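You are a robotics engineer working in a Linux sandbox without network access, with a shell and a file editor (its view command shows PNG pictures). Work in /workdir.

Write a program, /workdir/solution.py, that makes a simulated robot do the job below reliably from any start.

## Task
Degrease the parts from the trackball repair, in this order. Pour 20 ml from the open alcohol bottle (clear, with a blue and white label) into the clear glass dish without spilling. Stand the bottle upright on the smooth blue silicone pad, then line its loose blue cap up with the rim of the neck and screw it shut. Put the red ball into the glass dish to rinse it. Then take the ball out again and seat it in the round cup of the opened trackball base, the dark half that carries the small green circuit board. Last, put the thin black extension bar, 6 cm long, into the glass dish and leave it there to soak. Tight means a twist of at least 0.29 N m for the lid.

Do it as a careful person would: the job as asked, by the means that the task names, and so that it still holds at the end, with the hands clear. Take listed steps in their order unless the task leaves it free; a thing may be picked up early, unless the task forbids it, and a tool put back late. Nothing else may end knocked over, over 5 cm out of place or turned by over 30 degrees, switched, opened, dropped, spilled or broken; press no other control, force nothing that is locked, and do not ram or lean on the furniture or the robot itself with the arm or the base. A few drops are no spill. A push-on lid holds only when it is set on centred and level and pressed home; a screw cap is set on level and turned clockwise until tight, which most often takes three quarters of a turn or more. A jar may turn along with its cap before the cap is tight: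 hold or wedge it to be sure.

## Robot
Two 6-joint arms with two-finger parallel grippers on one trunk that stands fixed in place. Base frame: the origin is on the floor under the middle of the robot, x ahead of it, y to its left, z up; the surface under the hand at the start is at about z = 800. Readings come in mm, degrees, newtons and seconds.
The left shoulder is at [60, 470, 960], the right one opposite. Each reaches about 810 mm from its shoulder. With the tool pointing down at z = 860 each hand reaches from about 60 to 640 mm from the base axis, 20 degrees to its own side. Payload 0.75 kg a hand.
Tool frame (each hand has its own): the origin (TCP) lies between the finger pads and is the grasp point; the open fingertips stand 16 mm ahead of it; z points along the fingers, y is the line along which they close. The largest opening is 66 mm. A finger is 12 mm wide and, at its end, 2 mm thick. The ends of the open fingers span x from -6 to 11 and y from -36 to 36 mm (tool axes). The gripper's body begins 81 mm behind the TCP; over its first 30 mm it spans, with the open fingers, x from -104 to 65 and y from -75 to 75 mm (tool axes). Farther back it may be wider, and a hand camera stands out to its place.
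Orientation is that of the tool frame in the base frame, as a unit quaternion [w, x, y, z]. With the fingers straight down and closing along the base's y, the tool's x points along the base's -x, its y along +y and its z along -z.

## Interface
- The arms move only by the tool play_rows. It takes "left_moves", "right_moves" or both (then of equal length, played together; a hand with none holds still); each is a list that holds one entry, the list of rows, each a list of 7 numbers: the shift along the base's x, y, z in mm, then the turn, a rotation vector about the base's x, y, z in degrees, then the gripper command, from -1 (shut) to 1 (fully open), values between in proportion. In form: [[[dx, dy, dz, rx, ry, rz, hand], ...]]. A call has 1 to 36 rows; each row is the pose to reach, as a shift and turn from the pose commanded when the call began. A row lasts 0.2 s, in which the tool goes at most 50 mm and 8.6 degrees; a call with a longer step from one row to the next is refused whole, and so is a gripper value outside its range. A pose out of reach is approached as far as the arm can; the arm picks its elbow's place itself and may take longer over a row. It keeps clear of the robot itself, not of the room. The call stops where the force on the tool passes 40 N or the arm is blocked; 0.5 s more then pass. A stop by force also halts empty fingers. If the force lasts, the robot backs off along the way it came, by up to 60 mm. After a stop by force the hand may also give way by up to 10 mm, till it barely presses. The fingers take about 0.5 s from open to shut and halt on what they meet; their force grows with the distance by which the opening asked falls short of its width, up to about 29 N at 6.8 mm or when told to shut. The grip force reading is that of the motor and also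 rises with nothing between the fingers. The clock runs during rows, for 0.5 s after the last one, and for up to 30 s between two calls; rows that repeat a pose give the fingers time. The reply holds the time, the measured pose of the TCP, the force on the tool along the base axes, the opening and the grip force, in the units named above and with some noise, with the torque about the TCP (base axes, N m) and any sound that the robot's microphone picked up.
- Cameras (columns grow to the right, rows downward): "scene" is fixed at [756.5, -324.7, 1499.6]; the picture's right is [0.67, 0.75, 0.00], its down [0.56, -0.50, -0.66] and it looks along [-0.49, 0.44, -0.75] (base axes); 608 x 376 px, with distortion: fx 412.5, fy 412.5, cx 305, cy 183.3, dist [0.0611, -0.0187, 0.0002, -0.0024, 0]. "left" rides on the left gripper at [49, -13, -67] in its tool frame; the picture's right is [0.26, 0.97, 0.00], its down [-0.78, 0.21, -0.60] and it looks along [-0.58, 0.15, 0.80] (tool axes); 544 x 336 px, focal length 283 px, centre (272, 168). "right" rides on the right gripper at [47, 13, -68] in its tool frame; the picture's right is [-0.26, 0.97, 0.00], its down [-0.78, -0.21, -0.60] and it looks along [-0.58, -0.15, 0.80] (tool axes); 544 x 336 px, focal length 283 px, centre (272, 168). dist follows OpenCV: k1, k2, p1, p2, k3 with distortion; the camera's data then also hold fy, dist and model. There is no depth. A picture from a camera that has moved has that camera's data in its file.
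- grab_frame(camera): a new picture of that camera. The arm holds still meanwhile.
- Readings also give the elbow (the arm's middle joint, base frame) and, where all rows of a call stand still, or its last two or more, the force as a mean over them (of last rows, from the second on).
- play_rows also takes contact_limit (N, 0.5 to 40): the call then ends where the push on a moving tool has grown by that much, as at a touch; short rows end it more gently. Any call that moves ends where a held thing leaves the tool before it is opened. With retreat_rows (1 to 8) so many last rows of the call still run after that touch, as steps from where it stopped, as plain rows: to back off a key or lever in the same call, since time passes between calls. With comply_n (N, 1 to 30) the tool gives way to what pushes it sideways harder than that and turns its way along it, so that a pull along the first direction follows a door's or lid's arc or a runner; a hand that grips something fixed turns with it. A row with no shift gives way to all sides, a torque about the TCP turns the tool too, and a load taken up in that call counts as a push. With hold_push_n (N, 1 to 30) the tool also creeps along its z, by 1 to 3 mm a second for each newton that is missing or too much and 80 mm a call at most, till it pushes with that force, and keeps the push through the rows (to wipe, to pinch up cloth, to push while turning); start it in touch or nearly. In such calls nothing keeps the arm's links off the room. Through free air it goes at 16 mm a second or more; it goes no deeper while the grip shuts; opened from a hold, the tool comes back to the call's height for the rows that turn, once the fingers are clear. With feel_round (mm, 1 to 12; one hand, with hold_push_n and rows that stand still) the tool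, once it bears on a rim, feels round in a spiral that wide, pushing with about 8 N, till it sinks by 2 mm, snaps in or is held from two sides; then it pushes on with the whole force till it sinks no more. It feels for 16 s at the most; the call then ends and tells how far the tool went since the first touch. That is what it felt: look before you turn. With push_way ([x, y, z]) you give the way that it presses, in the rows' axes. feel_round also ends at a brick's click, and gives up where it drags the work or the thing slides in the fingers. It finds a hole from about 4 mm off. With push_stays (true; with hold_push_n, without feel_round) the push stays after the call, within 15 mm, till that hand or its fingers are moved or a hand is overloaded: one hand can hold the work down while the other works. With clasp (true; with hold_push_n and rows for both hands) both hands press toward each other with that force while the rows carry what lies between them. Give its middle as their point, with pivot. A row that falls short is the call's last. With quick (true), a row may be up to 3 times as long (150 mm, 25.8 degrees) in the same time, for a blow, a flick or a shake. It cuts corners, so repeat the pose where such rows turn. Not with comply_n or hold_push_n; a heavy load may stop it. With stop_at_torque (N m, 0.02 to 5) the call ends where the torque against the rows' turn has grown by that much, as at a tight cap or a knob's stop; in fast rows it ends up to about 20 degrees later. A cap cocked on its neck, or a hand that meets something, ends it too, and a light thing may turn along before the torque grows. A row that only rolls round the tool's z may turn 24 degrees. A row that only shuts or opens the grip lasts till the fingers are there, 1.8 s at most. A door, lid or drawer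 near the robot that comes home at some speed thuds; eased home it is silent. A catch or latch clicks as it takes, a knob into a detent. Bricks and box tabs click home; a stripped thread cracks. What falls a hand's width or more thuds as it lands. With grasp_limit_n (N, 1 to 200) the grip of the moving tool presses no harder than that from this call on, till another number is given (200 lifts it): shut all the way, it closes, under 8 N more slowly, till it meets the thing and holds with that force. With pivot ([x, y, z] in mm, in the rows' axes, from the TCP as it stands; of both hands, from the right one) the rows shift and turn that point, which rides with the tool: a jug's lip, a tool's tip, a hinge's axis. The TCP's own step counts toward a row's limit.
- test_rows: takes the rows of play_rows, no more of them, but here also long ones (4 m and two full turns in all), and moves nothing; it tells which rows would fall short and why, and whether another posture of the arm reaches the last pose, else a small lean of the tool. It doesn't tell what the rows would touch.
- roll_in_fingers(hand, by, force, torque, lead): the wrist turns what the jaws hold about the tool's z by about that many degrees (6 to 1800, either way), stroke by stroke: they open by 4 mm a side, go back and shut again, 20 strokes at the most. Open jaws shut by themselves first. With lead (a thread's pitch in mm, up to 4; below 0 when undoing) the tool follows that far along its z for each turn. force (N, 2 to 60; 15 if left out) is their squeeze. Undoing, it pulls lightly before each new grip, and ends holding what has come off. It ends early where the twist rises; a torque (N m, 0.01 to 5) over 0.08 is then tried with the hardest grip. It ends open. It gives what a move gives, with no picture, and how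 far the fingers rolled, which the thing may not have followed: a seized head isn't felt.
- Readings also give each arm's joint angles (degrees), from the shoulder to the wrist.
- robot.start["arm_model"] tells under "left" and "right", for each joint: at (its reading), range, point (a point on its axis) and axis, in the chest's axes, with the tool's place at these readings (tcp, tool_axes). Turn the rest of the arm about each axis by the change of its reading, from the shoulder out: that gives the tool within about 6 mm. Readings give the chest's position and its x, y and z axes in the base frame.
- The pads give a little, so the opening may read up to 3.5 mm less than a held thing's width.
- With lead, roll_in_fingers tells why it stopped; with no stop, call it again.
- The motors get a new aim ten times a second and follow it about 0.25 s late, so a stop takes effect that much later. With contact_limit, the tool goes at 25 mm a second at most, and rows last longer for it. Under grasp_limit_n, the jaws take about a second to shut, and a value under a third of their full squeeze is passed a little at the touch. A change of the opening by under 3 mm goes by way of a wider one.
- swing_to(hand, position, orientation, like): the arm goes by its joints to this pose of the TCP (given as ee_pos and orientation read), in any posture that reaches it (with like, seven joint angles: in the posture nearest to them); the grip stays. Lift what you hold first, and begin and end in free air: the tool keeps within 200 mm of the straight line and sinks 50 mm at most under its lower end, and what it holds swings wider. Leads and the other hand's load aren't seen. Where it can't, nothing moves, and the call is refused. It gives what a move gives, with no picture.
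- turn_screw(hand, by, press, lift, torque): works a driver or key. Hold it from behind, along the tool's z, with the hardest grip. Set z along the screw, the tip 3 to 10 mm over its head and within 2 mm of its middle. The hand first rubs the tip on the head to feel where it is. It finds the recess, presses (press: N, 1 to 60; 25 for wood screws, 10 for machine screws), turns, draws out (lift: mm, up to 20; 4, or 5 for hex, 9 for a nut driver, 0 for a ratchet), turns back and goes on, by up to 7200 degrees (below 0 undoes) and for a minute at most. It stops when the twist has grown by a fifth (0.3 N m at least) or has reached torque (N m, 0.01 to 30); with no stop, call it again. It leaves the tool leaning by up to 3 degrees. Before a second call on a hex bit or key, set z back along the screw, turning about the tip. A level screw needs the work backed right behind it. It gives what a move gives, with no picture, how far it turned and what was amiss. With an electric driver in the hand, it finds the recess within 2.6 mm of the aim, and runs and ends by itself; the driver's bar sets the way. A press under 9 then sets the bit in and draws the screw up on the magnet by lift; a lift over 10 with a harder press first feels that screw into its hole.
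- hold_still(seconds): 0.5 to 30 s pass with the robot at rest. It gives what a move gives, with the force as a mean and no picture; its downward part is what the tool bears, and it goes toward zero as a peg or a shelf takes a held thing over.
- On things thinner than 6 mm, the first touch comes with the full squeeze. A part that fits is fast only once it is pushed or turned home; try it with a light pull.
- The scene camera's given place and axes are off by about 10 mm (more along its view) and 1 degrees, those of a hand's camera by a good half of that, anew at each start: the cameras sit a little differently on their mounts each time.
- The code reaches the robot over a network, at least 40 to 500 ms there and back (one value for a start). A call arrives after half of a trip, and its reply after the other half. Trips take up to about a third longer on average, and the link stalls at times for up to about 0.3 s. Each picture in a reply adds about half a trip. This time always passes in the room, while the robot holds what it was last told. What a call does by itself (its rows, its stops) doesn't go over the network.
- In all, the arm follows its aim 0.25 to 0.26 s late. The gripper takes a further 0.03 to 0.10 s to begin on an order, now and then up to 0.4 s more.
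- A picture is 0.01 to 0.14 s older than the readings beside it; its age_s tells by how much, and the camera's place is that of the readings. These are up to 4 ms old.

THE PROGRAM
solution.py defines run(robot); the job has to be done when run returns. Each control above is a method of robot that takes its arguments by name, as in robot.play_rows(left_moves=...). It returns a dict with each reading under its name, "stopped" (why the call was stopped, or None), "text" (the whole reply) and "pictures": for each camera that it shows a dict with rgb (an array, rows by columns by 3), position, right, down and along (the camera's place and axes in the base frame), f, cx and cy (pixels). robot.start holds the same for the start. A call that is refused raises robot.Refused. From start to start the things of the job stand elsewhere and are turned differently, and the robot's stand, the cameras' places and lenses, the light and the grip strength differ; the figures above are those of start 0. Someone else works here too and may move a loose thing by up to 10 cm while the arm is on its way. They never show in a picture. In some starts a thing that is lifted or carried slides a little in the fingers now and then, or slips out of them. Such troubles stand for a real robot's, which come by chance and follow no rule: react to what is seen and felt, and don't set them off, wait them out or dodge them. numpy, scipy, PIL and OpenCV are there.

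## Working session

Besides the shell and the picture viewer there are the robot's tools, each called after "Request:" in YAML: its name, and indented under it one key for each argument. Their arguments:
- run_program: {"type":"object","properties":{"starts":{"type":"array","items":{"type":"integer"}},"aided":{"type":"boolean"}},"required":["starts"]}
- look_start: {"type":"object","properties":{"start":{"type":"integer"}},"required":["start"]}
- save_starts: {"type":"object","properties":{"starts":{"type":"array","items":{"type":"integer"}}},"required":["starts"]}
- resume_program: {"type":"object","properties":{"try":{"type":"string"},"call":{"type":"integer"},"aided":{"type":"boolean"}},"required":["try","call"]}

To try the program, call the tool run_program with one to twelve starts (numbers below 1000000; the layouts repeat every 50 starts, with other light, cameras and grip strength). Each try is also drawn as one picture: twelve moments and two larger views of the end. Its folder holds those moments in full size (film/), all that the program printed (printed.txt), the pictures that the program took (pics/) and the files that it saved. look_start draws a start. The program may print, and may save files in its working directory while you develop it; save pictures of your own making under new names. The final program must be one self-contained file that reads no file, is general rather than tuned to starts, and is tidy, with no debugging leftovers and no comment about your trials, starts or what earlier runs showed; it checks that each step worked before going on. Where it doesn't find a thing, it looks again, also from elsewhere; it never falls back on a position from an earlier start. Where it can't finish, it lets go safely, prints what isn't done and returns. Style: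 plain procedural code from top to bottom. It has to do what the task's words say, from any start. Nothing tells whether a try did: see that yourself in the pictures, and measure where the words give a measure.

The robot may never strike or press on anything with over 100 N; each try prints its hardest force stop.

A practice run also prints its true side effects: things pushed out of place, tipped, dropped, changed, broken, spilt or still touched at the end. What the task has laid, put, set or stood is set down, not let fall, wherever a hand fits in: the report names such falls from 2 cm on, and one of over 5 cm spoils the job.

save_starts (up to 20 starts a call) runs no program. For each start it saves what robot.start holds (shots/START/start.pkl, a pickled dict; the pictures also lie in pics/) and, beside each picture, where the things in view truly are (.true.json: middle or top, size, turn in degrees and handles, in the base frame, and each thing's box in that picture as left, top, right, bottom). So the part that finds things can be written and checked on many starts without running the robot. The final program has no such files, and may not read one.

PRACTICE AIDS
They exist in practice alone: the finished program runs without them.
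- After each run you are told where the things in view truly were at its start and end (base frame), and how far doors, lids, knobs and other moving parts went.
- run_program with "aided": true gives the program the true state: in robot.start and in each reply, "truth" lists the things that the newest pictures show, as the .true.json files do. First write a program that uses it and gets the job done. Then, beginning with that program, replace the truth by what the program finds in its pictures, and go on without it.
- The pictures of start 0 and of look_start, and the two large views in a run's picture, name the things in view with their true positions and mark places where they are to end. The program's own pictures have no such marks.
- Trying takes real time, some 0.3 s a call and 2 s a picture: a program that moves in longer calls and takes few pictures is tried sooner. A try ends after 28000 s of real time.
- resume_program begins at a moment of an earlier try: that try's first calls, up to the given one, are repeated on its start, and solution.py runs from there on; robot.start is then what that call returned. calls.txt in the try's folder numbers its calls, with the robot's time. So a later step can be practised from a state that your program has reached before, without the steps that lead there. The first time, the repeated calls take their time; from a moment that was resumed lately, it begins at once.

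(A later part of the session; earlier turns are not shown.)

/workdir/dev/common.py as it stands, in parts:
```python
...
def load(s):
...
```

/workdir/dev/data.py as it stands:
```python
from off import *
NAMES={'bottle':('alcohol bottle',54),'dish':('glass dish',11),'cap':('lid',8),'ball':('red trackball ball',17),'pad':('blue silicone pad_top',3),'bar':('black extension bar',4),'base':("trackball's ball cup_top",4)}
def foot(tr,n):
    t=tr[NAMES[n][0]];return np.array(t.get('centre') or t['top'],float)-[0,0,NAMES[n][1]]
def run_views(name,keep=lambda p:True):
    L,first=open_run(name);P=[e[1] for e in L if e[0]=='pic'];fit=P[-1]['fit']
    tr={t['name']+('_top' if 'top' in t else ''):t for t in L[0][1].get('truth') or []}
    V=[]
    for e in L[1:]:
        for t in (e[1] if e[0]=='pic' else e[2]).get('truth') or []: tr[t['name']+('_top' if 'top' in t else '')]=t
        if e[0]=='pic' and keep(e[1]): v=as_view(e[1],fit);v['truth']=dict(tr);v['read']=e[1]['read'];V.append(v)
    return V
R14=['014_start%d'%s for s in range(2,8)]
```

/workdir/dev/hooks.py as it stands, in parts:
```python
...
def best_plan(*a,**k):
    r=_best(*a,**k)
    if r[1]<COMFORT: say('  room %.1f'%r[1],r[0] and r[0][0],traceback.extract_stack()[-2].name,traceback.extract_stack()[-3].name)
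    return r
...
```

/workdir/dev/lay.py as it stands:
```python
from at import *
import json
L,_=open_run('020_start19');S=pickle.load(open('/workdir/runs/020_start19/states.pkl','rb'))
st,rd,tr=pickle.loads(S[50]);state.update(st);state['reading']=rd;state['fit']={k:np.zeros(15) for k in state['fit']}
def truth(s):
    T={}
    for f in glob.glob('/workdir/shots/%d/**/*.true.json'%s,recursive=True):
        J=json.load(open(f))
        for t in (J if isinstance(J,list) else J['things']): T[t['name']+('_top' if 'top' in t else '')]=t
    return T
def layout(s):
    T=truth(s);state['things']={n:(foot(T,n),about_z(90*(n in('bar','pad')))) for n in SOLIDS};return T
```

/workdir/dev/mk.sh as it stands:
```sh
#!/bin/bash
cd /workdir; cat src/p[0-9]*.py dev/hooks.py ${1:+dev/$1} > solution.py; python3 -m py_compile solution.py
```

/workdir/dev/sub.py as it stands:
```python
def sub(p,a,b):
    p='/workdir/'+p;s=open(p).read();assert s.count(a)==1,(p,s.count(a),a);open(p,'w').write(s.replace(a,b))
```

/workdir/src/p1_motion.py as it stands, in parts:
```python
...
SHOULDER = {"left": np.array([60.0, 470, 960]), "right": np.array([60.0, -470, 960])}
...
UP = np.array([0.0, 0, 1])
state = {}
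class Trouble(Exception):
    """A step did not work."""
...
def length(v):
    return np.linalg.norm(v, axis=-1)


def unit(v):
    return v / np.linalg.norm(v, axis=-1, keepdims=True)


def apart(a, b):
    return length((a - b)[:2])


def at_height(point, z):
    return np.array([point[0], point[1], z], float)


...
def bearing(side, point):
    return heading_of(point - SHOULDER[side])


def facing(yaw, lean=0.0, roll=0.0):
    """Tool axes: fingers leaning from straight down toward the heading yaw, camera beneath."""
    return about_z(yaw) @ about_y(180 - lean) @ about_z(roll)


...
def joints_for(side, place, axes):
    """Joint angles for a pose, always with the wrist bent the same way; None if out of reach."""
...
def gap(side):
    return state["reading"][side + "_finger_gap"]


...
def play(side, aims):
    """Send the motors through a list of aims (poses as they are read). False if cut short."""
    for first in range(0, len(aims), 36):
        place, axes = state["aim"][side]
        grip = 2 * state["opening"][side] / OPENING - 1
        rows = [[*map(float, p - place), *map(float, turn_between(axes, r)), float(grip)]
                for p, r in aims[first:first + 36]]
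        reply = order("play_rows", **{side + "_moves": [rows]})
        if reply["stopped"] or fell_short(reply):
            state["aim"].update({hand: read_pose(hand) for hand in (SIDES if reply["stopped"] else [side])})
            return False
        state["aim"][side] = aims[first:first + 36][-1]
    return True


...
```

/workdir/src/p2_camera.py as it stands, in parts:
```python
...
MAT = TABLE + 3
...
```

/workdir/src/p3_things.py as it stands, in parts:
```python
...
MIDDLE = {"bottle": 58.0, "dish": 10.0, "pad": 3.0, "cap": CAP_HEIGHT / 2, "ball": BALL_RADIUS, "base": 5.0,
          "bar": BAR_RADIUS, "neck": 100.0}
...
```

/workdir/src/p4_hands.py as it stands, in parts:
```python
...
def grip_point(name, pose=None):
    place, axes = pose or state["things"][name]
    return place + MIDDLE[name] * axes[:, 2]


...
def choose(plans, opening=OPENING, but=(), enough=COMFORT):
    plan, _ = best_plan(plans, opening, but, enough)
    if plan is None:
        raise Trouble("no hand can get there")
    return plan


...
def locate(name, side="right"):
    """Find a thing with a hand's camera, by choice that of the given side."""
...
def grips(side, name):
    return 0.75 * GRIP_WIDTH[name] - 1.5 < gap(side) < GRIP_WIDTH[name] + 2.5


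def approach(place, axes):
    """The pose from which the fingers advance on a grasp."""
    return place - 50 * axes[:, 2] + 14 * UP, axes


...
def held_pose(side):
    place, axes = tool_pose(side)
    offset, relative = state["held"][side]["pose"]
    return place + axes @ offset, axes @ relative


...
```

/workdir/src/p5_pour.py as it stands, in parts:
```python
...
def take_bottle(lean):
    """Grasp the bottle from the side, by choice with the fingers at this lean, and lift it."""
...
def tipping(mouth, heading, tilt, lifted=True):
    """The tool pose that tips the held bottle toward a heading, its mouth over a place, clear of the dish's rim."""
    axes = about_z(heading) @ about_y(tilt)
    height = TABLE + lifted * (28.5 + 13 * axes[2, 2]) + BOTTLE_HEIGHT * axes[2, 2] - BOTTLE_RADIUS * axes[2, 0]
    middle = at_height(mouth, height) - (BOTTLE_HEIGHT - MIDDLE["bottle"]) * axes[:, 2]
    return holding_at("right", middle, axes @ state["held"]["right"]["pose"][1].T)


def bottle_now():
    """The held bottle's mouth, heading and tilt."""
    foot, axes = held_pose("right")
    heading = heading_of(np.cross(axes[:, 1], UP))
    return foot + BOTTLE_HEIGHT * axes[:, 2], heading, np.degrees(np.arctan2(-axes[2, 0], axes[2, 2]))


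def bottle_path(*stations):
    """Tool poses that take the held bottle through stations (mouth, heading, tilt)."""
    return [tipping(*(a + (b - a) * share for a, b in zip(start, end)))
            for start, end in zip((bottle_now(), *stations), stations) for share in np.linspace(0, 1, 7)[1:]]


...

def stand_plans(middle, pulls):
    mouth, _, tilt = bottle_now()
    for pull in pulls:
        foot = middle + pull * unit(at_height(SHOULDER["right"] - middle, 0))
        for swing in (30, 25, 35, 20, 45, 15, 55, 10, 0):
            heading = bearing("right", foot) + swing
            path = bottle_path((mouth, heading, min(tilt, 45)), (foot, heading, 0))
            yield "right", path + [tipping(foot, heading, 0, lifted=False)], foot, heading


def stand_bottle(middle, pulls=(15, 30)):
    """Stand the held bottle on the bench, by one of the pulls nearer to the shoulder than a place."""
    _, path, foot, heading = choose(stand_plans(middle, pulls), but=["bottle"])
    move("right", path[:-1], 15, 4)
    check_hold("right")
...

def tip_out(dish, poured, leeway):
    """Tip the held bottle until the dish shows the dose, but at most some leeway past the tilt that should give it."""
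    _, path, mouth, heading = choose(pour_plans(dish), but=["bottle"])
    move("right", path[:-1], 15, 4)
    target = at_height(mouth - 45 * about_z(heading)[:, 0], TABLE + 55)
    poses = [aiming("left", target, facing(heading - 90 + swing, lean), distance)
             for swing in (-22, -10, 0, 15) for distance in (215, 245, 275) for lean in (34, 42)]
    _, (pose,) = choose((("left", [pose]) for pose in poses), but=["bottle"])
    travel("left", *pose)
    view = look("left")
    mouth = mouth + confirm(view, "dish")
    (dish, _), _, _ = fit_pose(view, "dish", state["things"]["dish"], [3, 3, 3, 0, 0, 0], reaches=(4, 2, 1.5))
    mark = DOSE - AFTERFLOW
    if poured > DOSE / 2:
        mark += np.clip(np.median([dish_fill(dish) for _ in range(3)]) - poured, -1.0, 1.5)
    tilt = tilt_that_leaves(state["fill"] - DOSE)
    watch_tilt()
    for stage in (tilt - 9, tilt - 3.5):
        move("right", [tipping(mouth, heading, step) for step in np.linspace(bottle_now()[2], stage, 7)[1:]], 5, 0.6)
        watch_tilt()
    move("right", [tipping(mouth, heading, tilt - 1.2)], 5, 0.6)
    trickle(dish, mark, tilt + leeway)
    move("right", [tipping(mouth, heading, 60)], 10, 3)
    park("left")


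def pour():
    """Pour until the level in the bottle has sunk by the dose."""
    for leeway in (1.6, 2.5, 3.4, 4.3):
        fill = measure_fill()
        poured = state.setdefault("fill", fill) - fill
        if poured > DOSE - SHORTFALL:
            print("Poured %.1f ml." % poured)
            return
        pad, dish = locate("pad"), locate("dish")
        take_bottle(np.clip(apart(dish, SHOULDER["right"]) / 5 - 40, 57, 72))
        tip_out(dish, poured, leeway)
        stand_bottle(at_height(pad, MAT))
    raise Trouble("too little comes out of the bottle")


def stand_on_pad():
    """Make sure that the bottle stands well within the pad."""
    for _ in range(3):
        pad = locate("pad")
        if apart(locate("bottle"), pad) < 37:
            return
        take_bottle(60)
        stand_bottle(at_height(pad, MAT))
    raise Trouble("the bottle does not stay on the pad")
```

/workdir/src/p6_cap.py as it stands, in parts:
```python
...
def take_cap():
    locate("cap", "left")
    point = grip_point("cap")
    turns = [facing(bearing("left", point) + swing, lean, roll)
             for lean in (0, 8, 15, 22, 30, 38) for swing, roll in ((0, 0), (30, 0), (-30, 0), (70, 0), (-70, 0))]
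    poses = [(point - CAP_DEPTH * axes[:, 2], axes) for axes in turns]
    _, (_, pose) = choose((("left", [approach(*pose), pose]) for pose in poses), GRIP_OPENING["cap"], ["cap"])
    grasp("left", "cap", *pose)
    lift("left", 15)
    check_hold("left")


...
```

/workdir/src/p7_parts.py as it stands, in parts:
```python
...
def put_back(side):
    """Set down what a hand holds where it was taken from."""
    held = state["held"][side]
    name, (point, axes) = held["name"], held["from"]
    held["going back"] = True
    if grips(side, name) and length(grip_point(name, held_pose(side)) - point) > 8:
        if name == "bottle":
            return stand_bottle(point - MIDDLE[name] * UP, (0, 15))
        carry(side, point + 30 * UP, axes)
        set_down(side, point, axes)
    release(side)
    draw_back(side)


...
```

```bash
cd /workdir/dev && python - <<'EOF'
from sub import sub
P='src/p1_motion.py'
sub(P,'''    for first in range(0, len(aims), 36):
        place, axes = state["aim"][side]
''','''    size, width = 6 if side in state["held"] else 36, gap(side)
    for first in range(0, len(aims), size):
        if gap(side) < width - 3:
            raise Trouble("something slipped in the %s fingers" % side)
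        place, axes = state["aim"][side]
''')
sub(P,'for p, r in aims[first:first + 36]]','for p, r in aims[first:first + size]]')
sub(P,'= aims[first:first + 36][-1]','= aims[first:first + size][-1]')
P='src/p5_pour.py'
sub(P,'''def stand_plans(middle, pulls):
    mouth, _, tilt = bottle_now()
    for pull in pulls:
        foot = middle + pull * unit(at_height(SHOULDER["right"] - middle, 0))
        for swing in (30, 25, 35, 20, 45, 15, 55, 10, 0):
            heading = bearing("right", foot) + swing
            path = bottle_path((mouth, heading, min(tilt, 45)), (foot, heading, 0))
            yield "right", path + [tipping(foot, heading, 0, lifted=False)], foot, heading


def stand_bottle(middle, pulls=(15, 30)):
    """Stand the held bottle on the bench, by one of the pulls nearer to the shoulder than a place."""
    _, path, foot, heading = choose(stand_plans(middle, pulls), but=["bottle"])
''','''def spot_on_pad():
    """Where the bottle is to stand: in the pad's middle, or nearer if that is a long reach for the right arm."""
    pad = at_height(locate("pad"), MAT)
    inward = at_height(SHOULDER["right"] - pad, 0)
    return pad + np.clip(length(inward) - 705, 0, 30) * unit(inward)


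def stand_plans(foot):
    mouth, _, tilt = bottle_now()
    for swing in (30, 25, 35, 20, 45, 15, 55, 10, 0):
        heading = bearing("right", foot) + swing
        path = bottle_path((mouth, heading, min(tilt, 45)), (foot, heading, 0))
        yield "right", path + [tipping(foot, heading, 0, lifted=False)], heading


def stand_bottle(foot):
    """Right the held bottle and stand it on the bench."""
    _, path, heading = choose(stand_plans(foot), but=["bottle"])
''')
sub(P,'''        pad, dish = locate("pad"), locate("dish")''','''        foot, dish = spot_on_pad(), locate("dish")''')
sub(P,'''        tip_out(dish, poured, leeway)
        stand_bottle(at_height(pad, MAT))''','''        tip_out(dish, poured, leeway)
        stand_bottle(foot)''')
sub(P,'''        pad = locate("pad")
        if apart(locate("bottle"), pad) < 37:
            return
        take_bottle(60)
        stand_bottle(at_height(pad, MAT))''','''        foot = spot_on_pad()
        if apart(locate("bottle"), foot) < 10:
            return
        take_bottle(60)
        stand_bottle(foot)''')
P='src/p6_cap.py'
sub(P,'''    turns = [facing(bearing("left", point) + swing, lean, roll)
             for lean in (0, 8, 15, 22, 30, 38) for swing, roll in ((0, 0), (30, 0), (-30, 0), (70, 0), (-70, 0))]''','''    turns = [facing(bearing("left", point) + swing, lean)
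             for lean in (8, 15, 22, 30, 38) for swing in (0, 30, -30, 70, -70)]''')
sub(P,'''GRIP_OPENING["cap"], ["cap"])''','''GRIP_OPENING["cap"], ["cap"], 12)''')
P='src/p7_parts.py'
sub(P,'''    if grips(side, name) and length(grip_point(name, held_pose(side)) - point) > 8:
        if name == "bottle":
            return stand_bottle(point - MIDDLE[name] * UP, (0, 15))''','''    shift = grip_point(name, held_pose(side)) - point
    if grips(side, name) and (shift[2] > 6 or length(shift) > 30):
        if name == "bottle":
            return stand_bottle(point - MIDDLE[name] * UP)''')
EOF
cat > lay4.py <<'EOF'
from lay import *
layout(3)
for dist in (725,730,735,740,745,750,755,760,770):
    foot=at_height(SHOULDER['right'],MAT)+dist*unit(np.array([360,670,0.]));o=[]
    for lean in (85,81,77):
        turns=[facing(bearing("right",foot)+swing,lean) for swing in (25,32,18,40,-25,-35,50)]
        poses=[(foot+67*UP+3*axes[:,2],axes) for axes in turns]
        pl,r=best_plan((("right",[approach(*pose),pose]) for pose in poses),but=["bottle","cap"]);o.append('%.0f %s'%(r,pl and joints_for('right',*pl[1][1]).round(0)))
    print(dist,*o)
EOF
python lay4.py; sed -n '/^def hand_parts/,/^def robot_parts/p' ../src/p2_camera.py;  python - <<'EOF'
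import glob,re,numpy as np,pickle
from off import *
out=[]
for d in sorted(glob.glob('/workdir/runs/02[78]*/out.txt')+glob.glob('/workdir/runs/03*/out.txt')):
    L=open(d).read().split('\n');c=[int(l.split()[1]) for l in L if re.match(r'> \d+ \S+ screw_cap',l)][0]
    st=pickle.loads(pickle.load(open(d.replace('out.txt','states.pkl'),'rb'))[c])[0];b,p=st['things']['bottle'][0],st['things']['pad'][0]
    u=unit(at_height(SHOULDER['right']-p,0));out.append('%.0f:%.0f,%.0f'%(apart(p,SHOULDER['right']),(b-p)@u,np.cross(u,b-p)[2]))
print(*sorted(out))
EOF
```

```text
725 12 [  55.   61.   62.  136.   36. -144.] 15 [  55.   60.   62.  130.   32. -139.] 17 [  56.   59.   62.  122.   28. -132.]
730 10 [  55.   62.   60.  135.   35. -143.] 12 [  55.   61.   60.  129.   31. -137.] 15 [  56.   60.   60.  121.   28. -130.]
735 7 [  55.   63.   58.  134.   35. -142.] 10 [  56.   62.   58.  127.   31. -136.] 13 [  56.   61.   57.  119.   27. -127.]
740 5 [  56.   64.   55.  132.   34. -140.] 8 [  56.   63.   55.  126.   30. -134.] 10 [  56.   62.   55.  116.   26. -125.]
745 3 [  56.   66.   53.  131.   33. -138.] 6 [  56.   64.   53.  124.   29. -131.] 8 [  56.   63.   52.  114.   26. -122.]
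750 0 [  56.   67.   50.  129.   32. -136.] 3 [  56.   66.   50.  122.   28. -129.] 5 [  56.   64.   49.  111.   25. -119.]
755 0 None 0 [  56.   67.   47.  119.   27. -126.] 2 [  56.   66.   46.  108.   25. -116.]
760 0 None 0 None 0 None
770 0 None 0 None 0 None
def hand_parts(opening):
    """Convex point clouds in tool axes that cover the two fingers, the body with the camera, and its rear block."""
    tip, root = box((-7, 7), (0, 4), [17]), box((-33, 33), (0, 38), [-62])
    finger = np.linspace(tip, root, 12).reshape(-1, 3) + [0, opening / 2, 0]
    return [finger, finger * [1, -1, 1], box((-35, 65), (-60, 60), (-62, -210)), box((-112, 0), (-25, 25), (-85, -140))]


def robot_parts(view, sides):
673:11,0 674:15,-1 676:12,1 676:14,-1 715:27,-1 715:29,0 716:28,-0 716:29,-1 716:29,1 717:27,0 717:28,-1 717:29,-2 718:28,0 718:29,-1 718:29,-1 719:29,-1 719:29,-2 720:29,-0 720:31,-2 721:28,1 723:28,-1 724:29,2 762:28,0 762:29,2 763:13,0 765:29,0
```

```bash
cd /workdir/dev && ./mk.sh; cat ../src/p2_camera.py | sed -n 1,80p; cat ../runs/029_start100/pics/153_left.json | tr -d ' \n' | cut -c1-500; echo; cat at.py
```

```text
# ---------------------------------------------------------------- the cameras

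TABLE = 800.0
MAT = TABLE + 3
BENCH = (np.array([190.0, -420]), np.array([760.0, 420]))
# A calibration holds 6 joint offsets, a shift of the arm's foot, and the camera's shift and turn.
FIT_SPREAD = np.array([0.8, 0.4, 0.5, 2.5, 2, 2] + [2.5] * 3 + [6.0] * 3 + [0.4] * 3)
SCENE_SPREAD = np.array([1.0] * 9 + [12.0] * 3 + [1.0] * 3)


def box(xs, ys, zs):
    return np.array([[x, y, z] for x in xs for y in ys for z in zs], float)


def camera_pose(view, fit):
    place, axes = view["given"]
    if view["camera"] == "scene":
        return place + fit[9:12], turn(fit[12:]) @ axes
    mount, mount_axes = state["mount"][view["camera"]]
    place, axes, _ = linkage(view["camera"], view["joints"][view["camera"]] + fit[:6])
    return place + fit[6:9] + axes @ (mount + fit[9:12]), axes @ turn(fit[12:]) @ mount_axes


def project(view, points):
    """The pixels at which points appear; those behind the camera land far outside the picture."""
    local = (points - view["place"]) @ view["axes"]
    depth = np.maximum(local[..., 2], 1e-3)
    x, y = local[..., 0] / depth, local[..., 1] / depth
    if view["distortion"] is not None:
        k1, k2, p1, p2, k3 = view["distortion"]
        r2 = np.minimum(x * x + y * y, 1.5)
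        gain = 1 + r2 * (k1 + r2 * (k2 + r2 * k3))
        x, y = x * gain + 2 * p1 * x * y + p2 * (r2 + 2 * x * x), y * gain + 2 * p2 * x * y + p1 * (r2 + 2 * y * y)
    return np.clip(np.stack([x, y], -1) * view["focal"] + view["centre"], -2e4, 2e4)


def sample(image, pixels):
    flat = pixels.reshape(len(pixels), -1, 2).astype(np.float32)
    return cv2.remap(image, flat, None, cv2.INTER_LINEAR).reshape(pixels.shape[:-1] + image.shape[2:])


def hand_parts(opening):
    """Convex point clouds in tool axes that cover the two fingers, the body with the camera, and its rear block."""
    tip, root = box((-7, 7), (0, 4), [17]), box((-33, 33), (0, 38), [-62])
    finger = np.linspace(tip, root, 12).reshape(-1, 3) + [0, opening / 2, 0]
    return [finger, finger * [1, -1, 1], box((-35, 65), (-60, 60), (-62, -210)), box((-112, 0), (-25, 25), (-85, -140))]


def robot_parts(view, sides):
    """Point clouds whose hulls cover the fingers, hands and arms that a view may show."""
    parts = []
    for side in sides:
        fit = state["fit"][side]
        q = view["joints"][side] + fit[:6]
        place, axes, _ = linkage(side, q)
        shapes = hand_parts(view["gaps"][side])
        if side == view["camera"]:
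            shapes = shapes[:2]
        else:
            elbow = SHOULDER[side] + about_z(q[0]) @ about_y(q[1]) @ UPPER_ARM
            for end in (SHOULDER[side], place - HAND * axes[:, 2]):
                parts.append((np.linspace(elbow, end, 6)[:, None] + box(*[(-32, 32)] * 3)).reshape(-1, 3))
        parts += [place + fit[6:9] + shape @ axes.T for shape in shapes]
    return parts


def mask_view(view, parts, margin=5):
    """Note which pixels of a view some convex parts leave free."""
    free = np.ones(view["rgb"].shape[:2], np.float32)
    for part in parts:
        ahead = part[(part - view["place"]) @ view["axes"][:, 2] > 5]
        if len(ahead) > 2:
            cv2.fillConvexPoly(free, cv2.convexHull(project(view, ahead).astype(np.int32)), 0)
    view["free"] = cv2.erode(free, np.ones((margin, margin)), borderValue=0)
    return view


def place_view(view, margin=5):
{"position":[290.2,77.6,924.1],"right":[0.9483,0.3044,-0.0904],"down":[0.1927,-0.3255,0.9257],"along":[0.2523,-0.8952,-0.3673],"f":283.1,"cx":272.0,"cy":168.0,"age_s":0.087}

from data import *
def at(run,call):
    """state just before the given picture call, and that picture's view"""
    L,first=open_run(run)
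    st,rd,tr=pickle.loads(pickle.load(open('/workdir/runs/%s/states.pkl'%run,'rb'))[call-1])
    state.update(st)
    p=[e[1] for e in L if e[0]=='pic' and e[1]['call']==call][0]
    v=as_view(p);tr.update(v['truth']);v['truth']=tr
    return v
def overlay(v,name,pose,s=3,crop=None,mask=True,found=True,reach=1.5):
    im=u8(v['rgb']*((0.6+0.4*v['free'][...,None]) if mask else 1));im=cv2.resize(im,None,fx=s,fy=s,interpolation=cv2.INTER_CUBIC)
    p,R=pose
    for pts,col in edges_of(name,(v['place']-p)@R):
        X=p+pts@R.T;uv=project(v,X)
        n,t,c,sh=find_edge(v,X,col,reach)
        for a,nn,tt,cc in zip(uv,n,t,c):
            cv2.circle(im,tuple(np.int32((a+.5)*s)),1,(255,255,0) if cc>.5 else (255,0,0),-1)
    if crop:
        c=np.int32((project(v,(p+MIDDLE[name]*R[:,2])[None])[0])*s);w,h=crop
        im=np.pad(im,((h,h),(w,w),(0,0)));c=np.clip(c,0,[v['rgb'].shape[1]*s,v['rgb'].shape[0]*s]);im=im[c[1]+h//2:c[1]+h+h//2,c[0]+w//2:c[0]+w+w//2]
    return im
```

Request:
run_program:
  starts: [106,139,117,118,132,126]
  aided: true

```text
start 106: the program ran to its end; ended at 650 s after 381 calls; force stops 0; side effects: none; picture: runs/032_start106/film.png
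truly, at the start (base frame, mm): alcohol bottle middle [357.0, -22.0, 854.0], turned -71.0 degrees; glass dish middle [374.0, -172.0, 811.0], turned -58.0 degrees; blue silicone pad top [420.0, 150.0, 803.0], turned -90.0 degrees; red trackball ball middle [500.0, -190.0, 824.0], turned -90.0 degrees; trackball's ball cup top [591.0, 45.0, 807.0], turned -90.0 degrees; black extension bar middle [558.0, -50.0, 807.0], turned -90.0 degrees; blue silicone pad middle [420.0, 150.0, 801.0], turned -90.0 degrees; small white dish middle [500.0, -190.0, 810.0], turned -90.0 degrees; battery test button middle [512.0, -250.0, 819.0], slid to -0.0 (shut 0.0, open 2.0); battery tester contact middle [548.0, -250.0, 828.0], slid to -0.0 (shut 0.0, open 3.0); lid middle [460.0, 20.0, 808.0], turned -90.0 degrees; battery tester middle [550.0, -250.0, 816.0], turned -90.0 degrees; cooling fan rotor middle [560.0, -390.0, 810.0], turned to -0.0 degrees (shut 0.0, open 360.0); small cooling fan middle [560.0, -390.0, 809.0], turned -90.0 degrees; grey and purple screwdriver middle [645.0, -84.0, 814.0], turned 97.0 degrees; trackball base middle [614.0, 29.0, 814.0], turned -90.0 degrees
truly, at the end (base frame, mm): alcohol bottle middle [413.0, 139.0, 857.0], turned -75.0 degrees; glass dish middle [374.0, -172.0, 811.0], turned -58.0 degrees; blue silicone pad top [421.0, 150.0, 803.0], turned -90.0 degrees; red trackball ball middle [592.0, 45.0, 824.0], turned -53.0 degrees; trackball's ball cup top [592.0, 45.0, 807.0], turned -90.0 degrees; black extension bar middle [375.0, -171.0, 808.0], turned -77.0 degrees; lid middle [413.0, 139.0, 907.0], turned 28.0 degrees; battery test button middle [512.0, -250.0, 819.0], slid to -0.0 (shut 0.0, open 2.0); blue silicone pad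 middle [421.0, 150.0, 801.0], turned -90.0 degrees; battery tester contact middle [548.0, -250.0, 828.0], slid to -0.0 (shut 0.0, open 3.0); cooling fan rotor middle [560.0, -390.0, 810.0], turned to -0.0 degrees (shut 0.0, open 360.0); small white dish middle [500.0, -190.0, 810.0], turned -90.0 degrees; small cooling fan middle [560.0, -390.0, 809.0], turned -90.0 degrees; battery tester middle [550.0, -250.0, 816.0], turned -90.0 degrees; battery charger middle [570.0, -530.0, 819.0], turned -90.0 degrees
truly, parts that move: battery test button slides from 0 (shut) to 2 (open) mm: -0 at the start, -0 to -0 on the way, -0 at the end; battery tester contact slides from 0 (shut) to 3 (open) mm: -0 at the start, -0 to -0 on the way, -0 at the end; cooling fan rotor turns from 0 (shut) to 360 (open) degrees: -0 at the start, -0 to -0 on the way, -0 at the end; charge button slides from 0 (shut) to 2 (open) mm: -0 at the start, -0 to -0 on the way, -0 at the end; crocodile clip jaw turns from 0 (shut) to 24 (open) degrees: -0 at the start, -0 to -0 on the way, -0 at the end; scroll wheel turns from 0 (shut) to 360 (open) degrees: 0 at the start, 0 to 0 on the way, 0 at the end; button board screw turns from 0 (shut) to 360 (open) degrees: 360 at the start, 360 to 360 on the way, 360 at the end; left silver button slides from 0 (shut) to 0 (open) mm: -0 at the start, -0 to -0 on the way, -0 at the end
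Poured 20.5 ml.
The job is done.

start 139: the program ran to its end; ended at 876 s after 489 calls; force stops 0; side effects: none; picture: runs/032_start139/film.png
truly, at the start (base frame, mm): alcohol bottle middle [298.0, -3.0, 854.0], turned 117.0 degrees; glass dish middle [413.0, -33.0, 811.0], turned 157.0 degrees; blue silicone pad top [420.0, 200.0, 803.0], turned -90.0 degrees; red trackball ball middle [500.0, -140.0, 824.0], turned -90.0 degrees; trackball's ball cup top [591.0, 95.0, 807.0], turned -90.0 degrees; black extension bar middle [558.0, 0.0, 807.0], turned -90.0 degrees; small white dish middle [500.0, -140.0, 810.0], turned -90.0 degrees; lid middle [460.0, 70.0, 808.0], turned -90.0 degrees; blue silicone pad middle [420.0, 200.0, 801.0], turned -90.0 degrees; battery test button middle [512.0, -200.0, 819.0], slid to -0.0 (shut 0.0, open 2.0); battery tester middle [550.0, -200.0, 816.0], turned -90.0 degrees; grey and purple screwdriver middle [645.0, -34.0, 814.0], turned 97.0 degrees; trackball base middle [614.0, 79.0, 814.0], turned -90.0 degrees
truly, at the end (base frame, mm): alcohol bottle middle [406.0, 175.0, 857.0], turned 117.0 degrees; glass dish middle [413.0, -33.0, 811.0], turned 157.0 degrees; blue silicone pad top [420.0, 200.0, 803.0], turned -90.0 degrees; red trackball ball middle [592.0, 95.0, 824.0], turned -19.0 degrees; trackball's ball cup top [592.0, 95.0, 807.0], turned -90.0 degrees; black extension bar middle [408.0, -36.0, 808.0], turned -68.0 degrees; lid middle [406.0, 175.0, 907.0], turned 13.0 degrees; blue silicone pad middle [420.0, 200.0, 801.0], turned -90.0 degrees; charge button middle [540.0, -500.0, 825.0], slid to -0.0 (shut 0.0, open 2.0); battery test button middle [512.0, -200.0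, 819.0], slid to -0.0 (shut 0.0, open 2.0); cooling fan rotor middle [560.0, -340.0, 810.0], turned to -0.0 degrees (shut 0.0, open 360.0); small cooling fan middle [560.0, -340.0, 809.0], turned -90.0 degrees; battery charger middle [570.0, -480.0, 819.0], turned -90.0 degrees; rechargeable battery middle [516.0, -600.0, 811.0], turned -90.0 degrees; small white dish middle [500.0, -140.0, 810.0], turned -90.0 degrees; battery tester middle [550.0, -200.0, 816.0], turned -90.0 degrees
truly, parts that move: battery test button slides from 0 (shut) to 2 (open) mm: -0 at the start, -0 to -0 on the way, -0 at the end; charge button slides from 0 (shut) to 2 (open) mm: -0 at the start, -0 to -0 on the way, -0 at the end; cooling fan rotor turns from 0 (shut) to 360 (open) degrees: -0 at the start, -0 to -0 on the way, -0 at the end; scroll wheel turns from 0 (shut) to 360 (open) degrees: 0 at the start, 0 to 0 on the way, 0 at the end; battery tester contact slides from 0 (shut) to 3 (open) mm: -0 at the start, -0 to -0 on the way, -0 at the end; crocodile clip jaw turns from 0 (shut) to 24 (open) degrees: -0 at the start, -0 to -0 on the way, -0 at the end; button board screw turns from 0 (shut) to 360 (open) degrees: 360 at the start, 360 to 360 on the way, 360 at the end; red tactile button slides from 0 (shut) to 0 (open) mm: -0 at the start, -0 to -0 on the way, -0 at the end
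Setback: the dish is no longer where it was.
Setback: the bottle slid in the fingers.
Setback: the bottle is no longer where it was.
Poured 19.1 ml.
The job is done.

start 117: the program ran to its end; ended at 724 s after 385 calls; force stops 0; side effects: none; picture: runs/032_start117/film.png
truly, at the start (base frame, mm): alcohol bottle middle [240.0, -64.0, 854.0], turned 1.0 degrees; glass dish middle [391.0, -173.0, 811.0], turned -51.0 degrees; blue silicone pad top [420.0, 100.0, 803.0], turned -90.0 degrees; red trackball ball middle [500.0, -240.0, 824.0], turned -90.0 degrees; trackball's ball cup top [591.0, -5.0, 807.0], turned -90.0 degrees; black extension bar middle [558.0, -100.0, 807.0], turned -90.0 degrees; blue silicone pad middle [420.0, 100.0, 801.0], turned -90.0 degrees; lid middle [460.0, -30.0, 808.0], turned -90.0 degrees; battery test button middle [512.0, -300.0, 819.0], slid to -0.0 (shut 0.0, open 2.0); battery tester contact middle [548.0, -300.0, 828.0], slid to -0.0 (shut 0.0, open 3.0); battery tester middle [550.0, -300.0, 816.0], turned -90.0 degrees; small white dish middle [500.0, -240.0, 810.0], turned -90.0 degrees; cooling fan rotor middle [560.0, -440.0, 810.0], turned to -0.0 degrees (shut 0.0, open 360.0); small cooling fan middle [560.0, -440.0, 809.0], turned -90.0 degrees; cooling fan lead middle [694.0, -381.0, 860.0]; steel screw dish middle [665.0, -335.0, 809.0], turned -90.0 degrees
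truly, at the end (base frame, mm): alcohol bottle middle [417.0, 103.0, 857.0], turned -9.0 degrees; glass dish middle [392.0, -173.0, 811.0], turned -51.0 degrees; blue silicone pad top [420.0, 101.0, 803.0], turned -90.0 degrees; red trackball ball middle [591.0, -5.0, 824.0], turned -63.0 degrees; trackball's ball cup top [591.0, -5.0, 807.0], turned -90.0 degrees; black extension bar middle [393.0, -172.0, 808.0], turned -78.0 degrees; lid middle [417.0, 103.0, 907.0], turned -16.0 degrees; battery test button middle [512.0, -300.0, 819.0], slid to -0.0 (shut 0.0, open 2.0); small white dish middle [500.0, -240.0, 810.0], turned -90.0 degrees; battery tester middle [550.0, -300.0, 816.0], turned -90.0 degrees; cooling fan rotor middle [560.0, -440.0, 810.0], turned to -0.0 degrees (shut 0.0, open 360.0); small cooling fan middle [560.0, -440.0, 809.0], turned -90.0 degrees; blue silicone pad middle [420.0, 101.0, 801.0], turned -90.0 degrees; charge button middle [540.0, -600.0, 825.0], slid to -0.0 (shut 0.0, open 2.0)
truly, parts that move: battery test button slides from 0 (shut) to 2 (open) mm: -0 at the start, -0 to -0 on the way, -0 at the end; battery tester contact slides from 0 (shut) to 3 (open) mm: -0 at the start, -0 to -0 on the way, -0 at the end; cooling fan rotor turns from 0 (shut) to 360 (open) degrees: -0 at the start, -0 to -0 on the way, -0 at the end; charge button slides from 0 (shut) to 2 (open) mm: -0 at the start, -0 to -0 on the way, -0 at the end; scroll wheel turns from 0 (shut) to 360 (open) degrees: 0 at the start, 0 to 0 on the way, 0 at the end; crocodile clip jaw turns from 0 (shut) to 24 (open) degrees: -0 at the start, -0 to -0 on the way, -0 at the end; power supply switch turns from -12 (shut) to 12 (open) degrees: -12 at the start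, -12 to -12 on the way, -12 at the end; button board screw turns from 0 (shut) to 360 (open) degrees: 360 at the start, 360 to 360 on the way, 360 at the end
Poured 22.2 ml.
The job is done.

start 118: the program ran to its end; ended at 893 s after 525 calls; force stops 0; side effects: none; picture: runs/032_start118/film.png
truly, at the start (base frame, mm): alcohol bottle middle [262.0, 95.0, 854.0], turned -104.0 degrees; glass dish middle [310.0, -46.0, 811.0], turned -155.0 degrees; blue silicone pad top [420.0, 200.0, 803.0], turned -90.0 degrees; red trackball ball middle [500.0, -140.0, 824.0], turned -90.0 degrees; trackball's ball cup top [591.0, 95.0, 807.0], turned -90.0 degrees; black extension bar middle [558.0, 0.0, 807.0], turned -90.0 degrees; blue silicone pad middle [420.0, 200.0, 801.0], turned -90.0 degrees; lid middle [460.0, 70.0, 808.0], turned -90.0 degrees; small white dish middle [500.0, -140.0, 810.0], turned -90.0 degrees; battery test button middle [512.0, -200.0, 819.0], slid to -0.0 (shut 0.0, open 2.0); battery tester middle [550.0, -200.0, 816.0], turned -90.0 degrees; trackball base middle [614.0, 79.0, 814.0], turned -90.0 degrees
truly, at the end (base frame, mm): alcohol bottle middle [412.0, 177.0, 857.0], turned -117.0 degrees; glass dish middle [310.0, -46.0, 811.0], turned -155.0 degrees; blue silicone pad top [421.0, 200.0, 803.0], turned -90.0 degrees; red trackball ball middle [592.0, 98.0, 824.0], turned -54.0 degrees; trackball's ball cup top [592.0, 98.0, 807.0], turned -91.0 degrees; black extension bar middle [309.0, -49.0, 808.0], turned -60.0 degrees; lid middle [412.0, 177.0, 907.0], turned 23.0 degrees; blue silicone pad middle [421.0, 200.0, 801.0], turned -90.0 degrees; battery test button middle [512.0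, -200.0, 819.0], slid to -0.0 (shut 0.0, open 2.0); cooling fan rotor middle [560.0, -340.0, 810.0], turned to -0.0 degrees (shut 0.0, open 360.0); small cooling fan middle [560.0, -340.0, 809.0], turned -90.0 degrees; battery charger middle [570.0, -480.0, 819.0], turned -90.0 degrees; rechargeable battery middle [516.0, -600.0, 811.0], turned -90.0 degrees; small white dish middle [500.0, -140.0, 810.0], turned -90.0 degrees; battery tester middle [550.0, -200.0, 816.0], turned -90.0 degrees; rechargeable battery middle [538.0, -600.0, 811.0], turned -90.0 degrees
truly, parts that move: battery test button slides from 0 (shut) to 2 (open) mm: -0 at the start, -0 to -0 on the way, -0 at the end; cooling fan rotor turns from 0 (shut) to 360 (open) degrees: -0 at the start, -0 to -0 on the way, -0 at the end; scroll wheel turns from 0 (shut) to 360 (open) degrees: 0 at the start, 0 to 0 on the way, 0 at the end; battery tester contact slides from 0 (shut) to 3 (open) mm: -0 at the start, -0 to -0 on the way, -0 at the end; crocodile clip jaw turns from 0 (shut) to 24 (open) degrees: -0 at the start, -0 to -0 on the way, -0 at the end; button board screw turns from 0 (shut) to 360 (open) degrees: 360 at the start, 360 to 360 on the way, 360 at the end; right silver button slides from 0 (shut) to 0 (open) mm: -0 at the start, -0 to -0 on the way, -0 at the end; left silver button slides from 0 (shut) to 0 (open) mm: -0 at the start, -0 to -0 on the way, -0 at the end
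Poured 20.8 ml.
Setback: the neck cannot be seen under the cap.
Setback: the neck cannot be seen under the cap.
The job is done.

start 132: the program ran to its end; ended at 802 s after 387 calls; force stops 0; side effects: none; picture: runs/032_start132/film.png
truly, at the start (base frame, mm): alcohol bottle middle [323.0, 5.0, 854.0], turned -157.0 degrees; glass dish middle [383.0, -261.0, 811.0], turned -140.0 degrees; blue silicone pad top [420.0, 100.0, 803.0], turned -90.0 degrees; red trackball ball middle [500.0, -240.0, 824.0], turned -90.0 degrees; trackball's ball cup top [591.0, -5.0, 807.0], turned -90.0 degrees; black extension bar middle [558.0, -100.0, 807.0], turned -90.0 degrees; blue silicone pad middle [420.0, 100.0, 801.0], turned -90.0 degrees; lid middle [460.0, -30.0, 808.0], turned -90.0 degrees; small white dish middle [500.0, -240.0, 810.0], turned -90.0 degrees; battery test button middle [512.0, -300.0, 819.0], slid to -0.0 (shut 0.0, open 2.0); battery tester middle [550.0, -300.0, 816.0], turned -90.0 degrees; trackball base middle [614.0, -21.0, 814.0], turned -90.0 degrees; grey and purple screwdriver middle [645.0, -134.0, 814.0], turned 97.0 degrees
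truly, at the end (base frame, mm): alcohol bottle middle [422.0, 103.0, 857.0], turned -161.0 degrees; glass dish middle [383.0, -261.0, 811.0], turned -140.0 degrees; blue silicone pad top [420.0, 101.0, 803.0], turned -90.0 degrees; red trackball ball middle [592.0, -6.0, 824.0], turned -78.0 degrees; trackball's ball cup top [592.0, -6.0, 807.0], turned -90.0 degrees; black extension bar middle [385.0, -261.0, 808.0], turned -87.0 degrees; lid middle [422.0, 103.0, 907.0], turned -1.0 degrees; battery test button middle [512.0, -300.0, 819.0], slid to -0.0 (shut 0.0, open 2.0); small white dish middle [500.0, -240.0, 810.0], turned -90.0 degrees; battery tester middle [550.0, -300.0, 816.0], turned -90.0 degrees; cooling fan rotor middle [560.0, -440.0, 810.0], turned to -0.0 degrees (shut 0.0, open 360.0); small cooling fan middle [560.0, -440.0, 809.0], turned -90.0 degrees; blue silicone pad middle [420.0, 101.0, 801.0], turned -90.0 degrees
truly, parts that move: battery test button slides from 0 (shut) to 2 (open) mm: -0 at the start, -0 to -0 on the way, -0 at the end; crocodile clip jaw turns from 0 (shut) to 24 (open) degrees: -0 at the start, -0 to -0 on the way, -0 at the end; scroll wheel turns from 0 (shut) to 360 (open) degrees: 0 at the start, 0 to 0 on the way, 0 at the end; cooling fan rotor turns from 0 (shut) to 360 (open) degrees: -0 at the start, -0 to -0 on the way, -0 at the end; battery tester contact slides from 0 (shut) to 3 (open) mm: -0 at the start, -0 to -0 on the way, -0 at the end; button board screw turns from 0 (shut) to 360 (open) degrees: 360 at the start, 360 to 360 on the way, 360 at the end; near board screw turns from 0 (shut) to 360 (open) degrees: 360 at the start, 360 to 360 on the way, 360 at the end; red tactile button slides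 from 0 (shut) to 0 (open) mm: -0 at the start, -0 to -0 on the way, -0 at the end
Poured 21.9 ml.
The job is done.

start 126: the program ran to its end; ended at 684 s after 400 calls; force stops 0; side effects: none; picture: runs/032_start126/film.png
truly, at the start (base frame, mm): alcohol bottle middle [270.0, -32.0, 854.0], turned 42.0 degrees; glass dish middle [335.0, -159.0, 811.0], turned 33.0 degrees; blue silicone pad top [420.0, 150.0, 803.0], turned -90.0 degrees; red trackball ball middle [500.0, -190.0, 824.0], turned -90.0 degrees; trackball's ball cup top [591.0, 45.0, 807.0], turned -90.0 degrees; black extension bar middle [558.0, -50.0, 807.0], turned -90.0 degrees; blue silicone pad middle [420.0, 150.0, 801.0], turned -90.0 degrees; lid middle [460.0, 20.0, 808.0], turned -90.0 degrees; small white dish middle [500.0, -190.0, 810.0], turned -90.0 degrees; battery test button middle [512.0, -250.0, 819.0], slid to -0.0 (shut 0.0, open 2.0); battery tester contact middle [548.0, -250.0, 828.0], slid to -0.0 (shut 0.0, open 3.0); battery tester middle [550.0, -250.0, 816.0], turned -90.0 degrees; trackball base middle [614.0, 29.0, 814.0], turned -90.0 degrees; green grid mat middle [651.0, 99.0, 801.0], turned -90.0 degrees; grey and purple screwdriver middle [645.0, -84.0, 814.0], turned 97.0 degrees; crocodile clip jaw middle [685.0, 147.0, 816.0], turned to -0.0 degrees (shut 0.0, open 24.0)
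truly, at the end (base frame, mm): alcohol bottle middle [415.0, 143.0, 857.0], turned 32.0 degrees; glass dish middle [334.0, -159.0, 811.0], turned 33.0 degrees; blue silicone pad top [420.0, 150.0, 803.0], turned -90.0 degrees; red trackball ball middle [591.0, 45.0, 824.0], turned -44.0 degrees; trackball's ball cup top [591.0, 45.0, 807.0], turned -90.0 degrees; black extension bar middle [336.0, -159.0, 808.0], turned -71.0 degrees; lid middle [415.0, 143.0, 907.0], turned 29.0 degrees; battery test button middle [512.0, -250.0, 819.0], slid to -0.0 (shut 0.0, open 2.0); blue silicone pad middle [420.0, 150.0, 801.0], turned -90.0 degrees; battery tester contact middle [548.0, -250.0, 828.0], slid to -0.0 (shut 0.0, open 3.0); cooling fan rotor middle [560.0, -390.0, 810.0], turned to -0.0 degrees (shut 0.0, open 360.0); small cooling fan middle [560.0, -390.0, 809.0], turned -90.0 degrees; small white dish middle [500.0, -190.0, 810.0], turned -90.0 degrees; battery tester middle [550.0, -250.0, 816.0], turned -90.0 degrees; battery charger middle [570.0, -530.0, 819.0], turned -90.0 degrees
truly, parts that move: battery test button slides from 0 (shut) to 2 (open) mm: -0 at the start, -0 to -0 on the way, -0 at the end; battery tester contact slides from 0 (shut) to 3 (open) mm: -0 at the start, -0 to -0 on the way, -0 at the end; crocodile clip jaw turns from 0 (shut) to 24 (open) degrees: -0 at the start, -0 to -0 on the way, -0 at the end; cooling fan rotor turns from 0 (shut) to 360 (open) degrees: -0 at the start, -0 to -0 on the way, -0 at the end; scroll wheel turns from 0 (shut) to 360 (open) degrees: 0 at the start, 0 to 0 on the way, 0 at the end; button board screw turns from 0 (shut) to 360 (open) degrees: 360 at the start, 360 to 360 on the way, 360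 at the end; red tactile button slides from 0 (shut) to 0 (open) mm: -0 at the start, -0 to -0 on the way, -0 at the end; near board screw turns from 0 (shut) to 360 (open) degrees: 360 at the start, 360 to 360 on the way, 360 at the end
Poured 20.2 ml.
The job is done.
```

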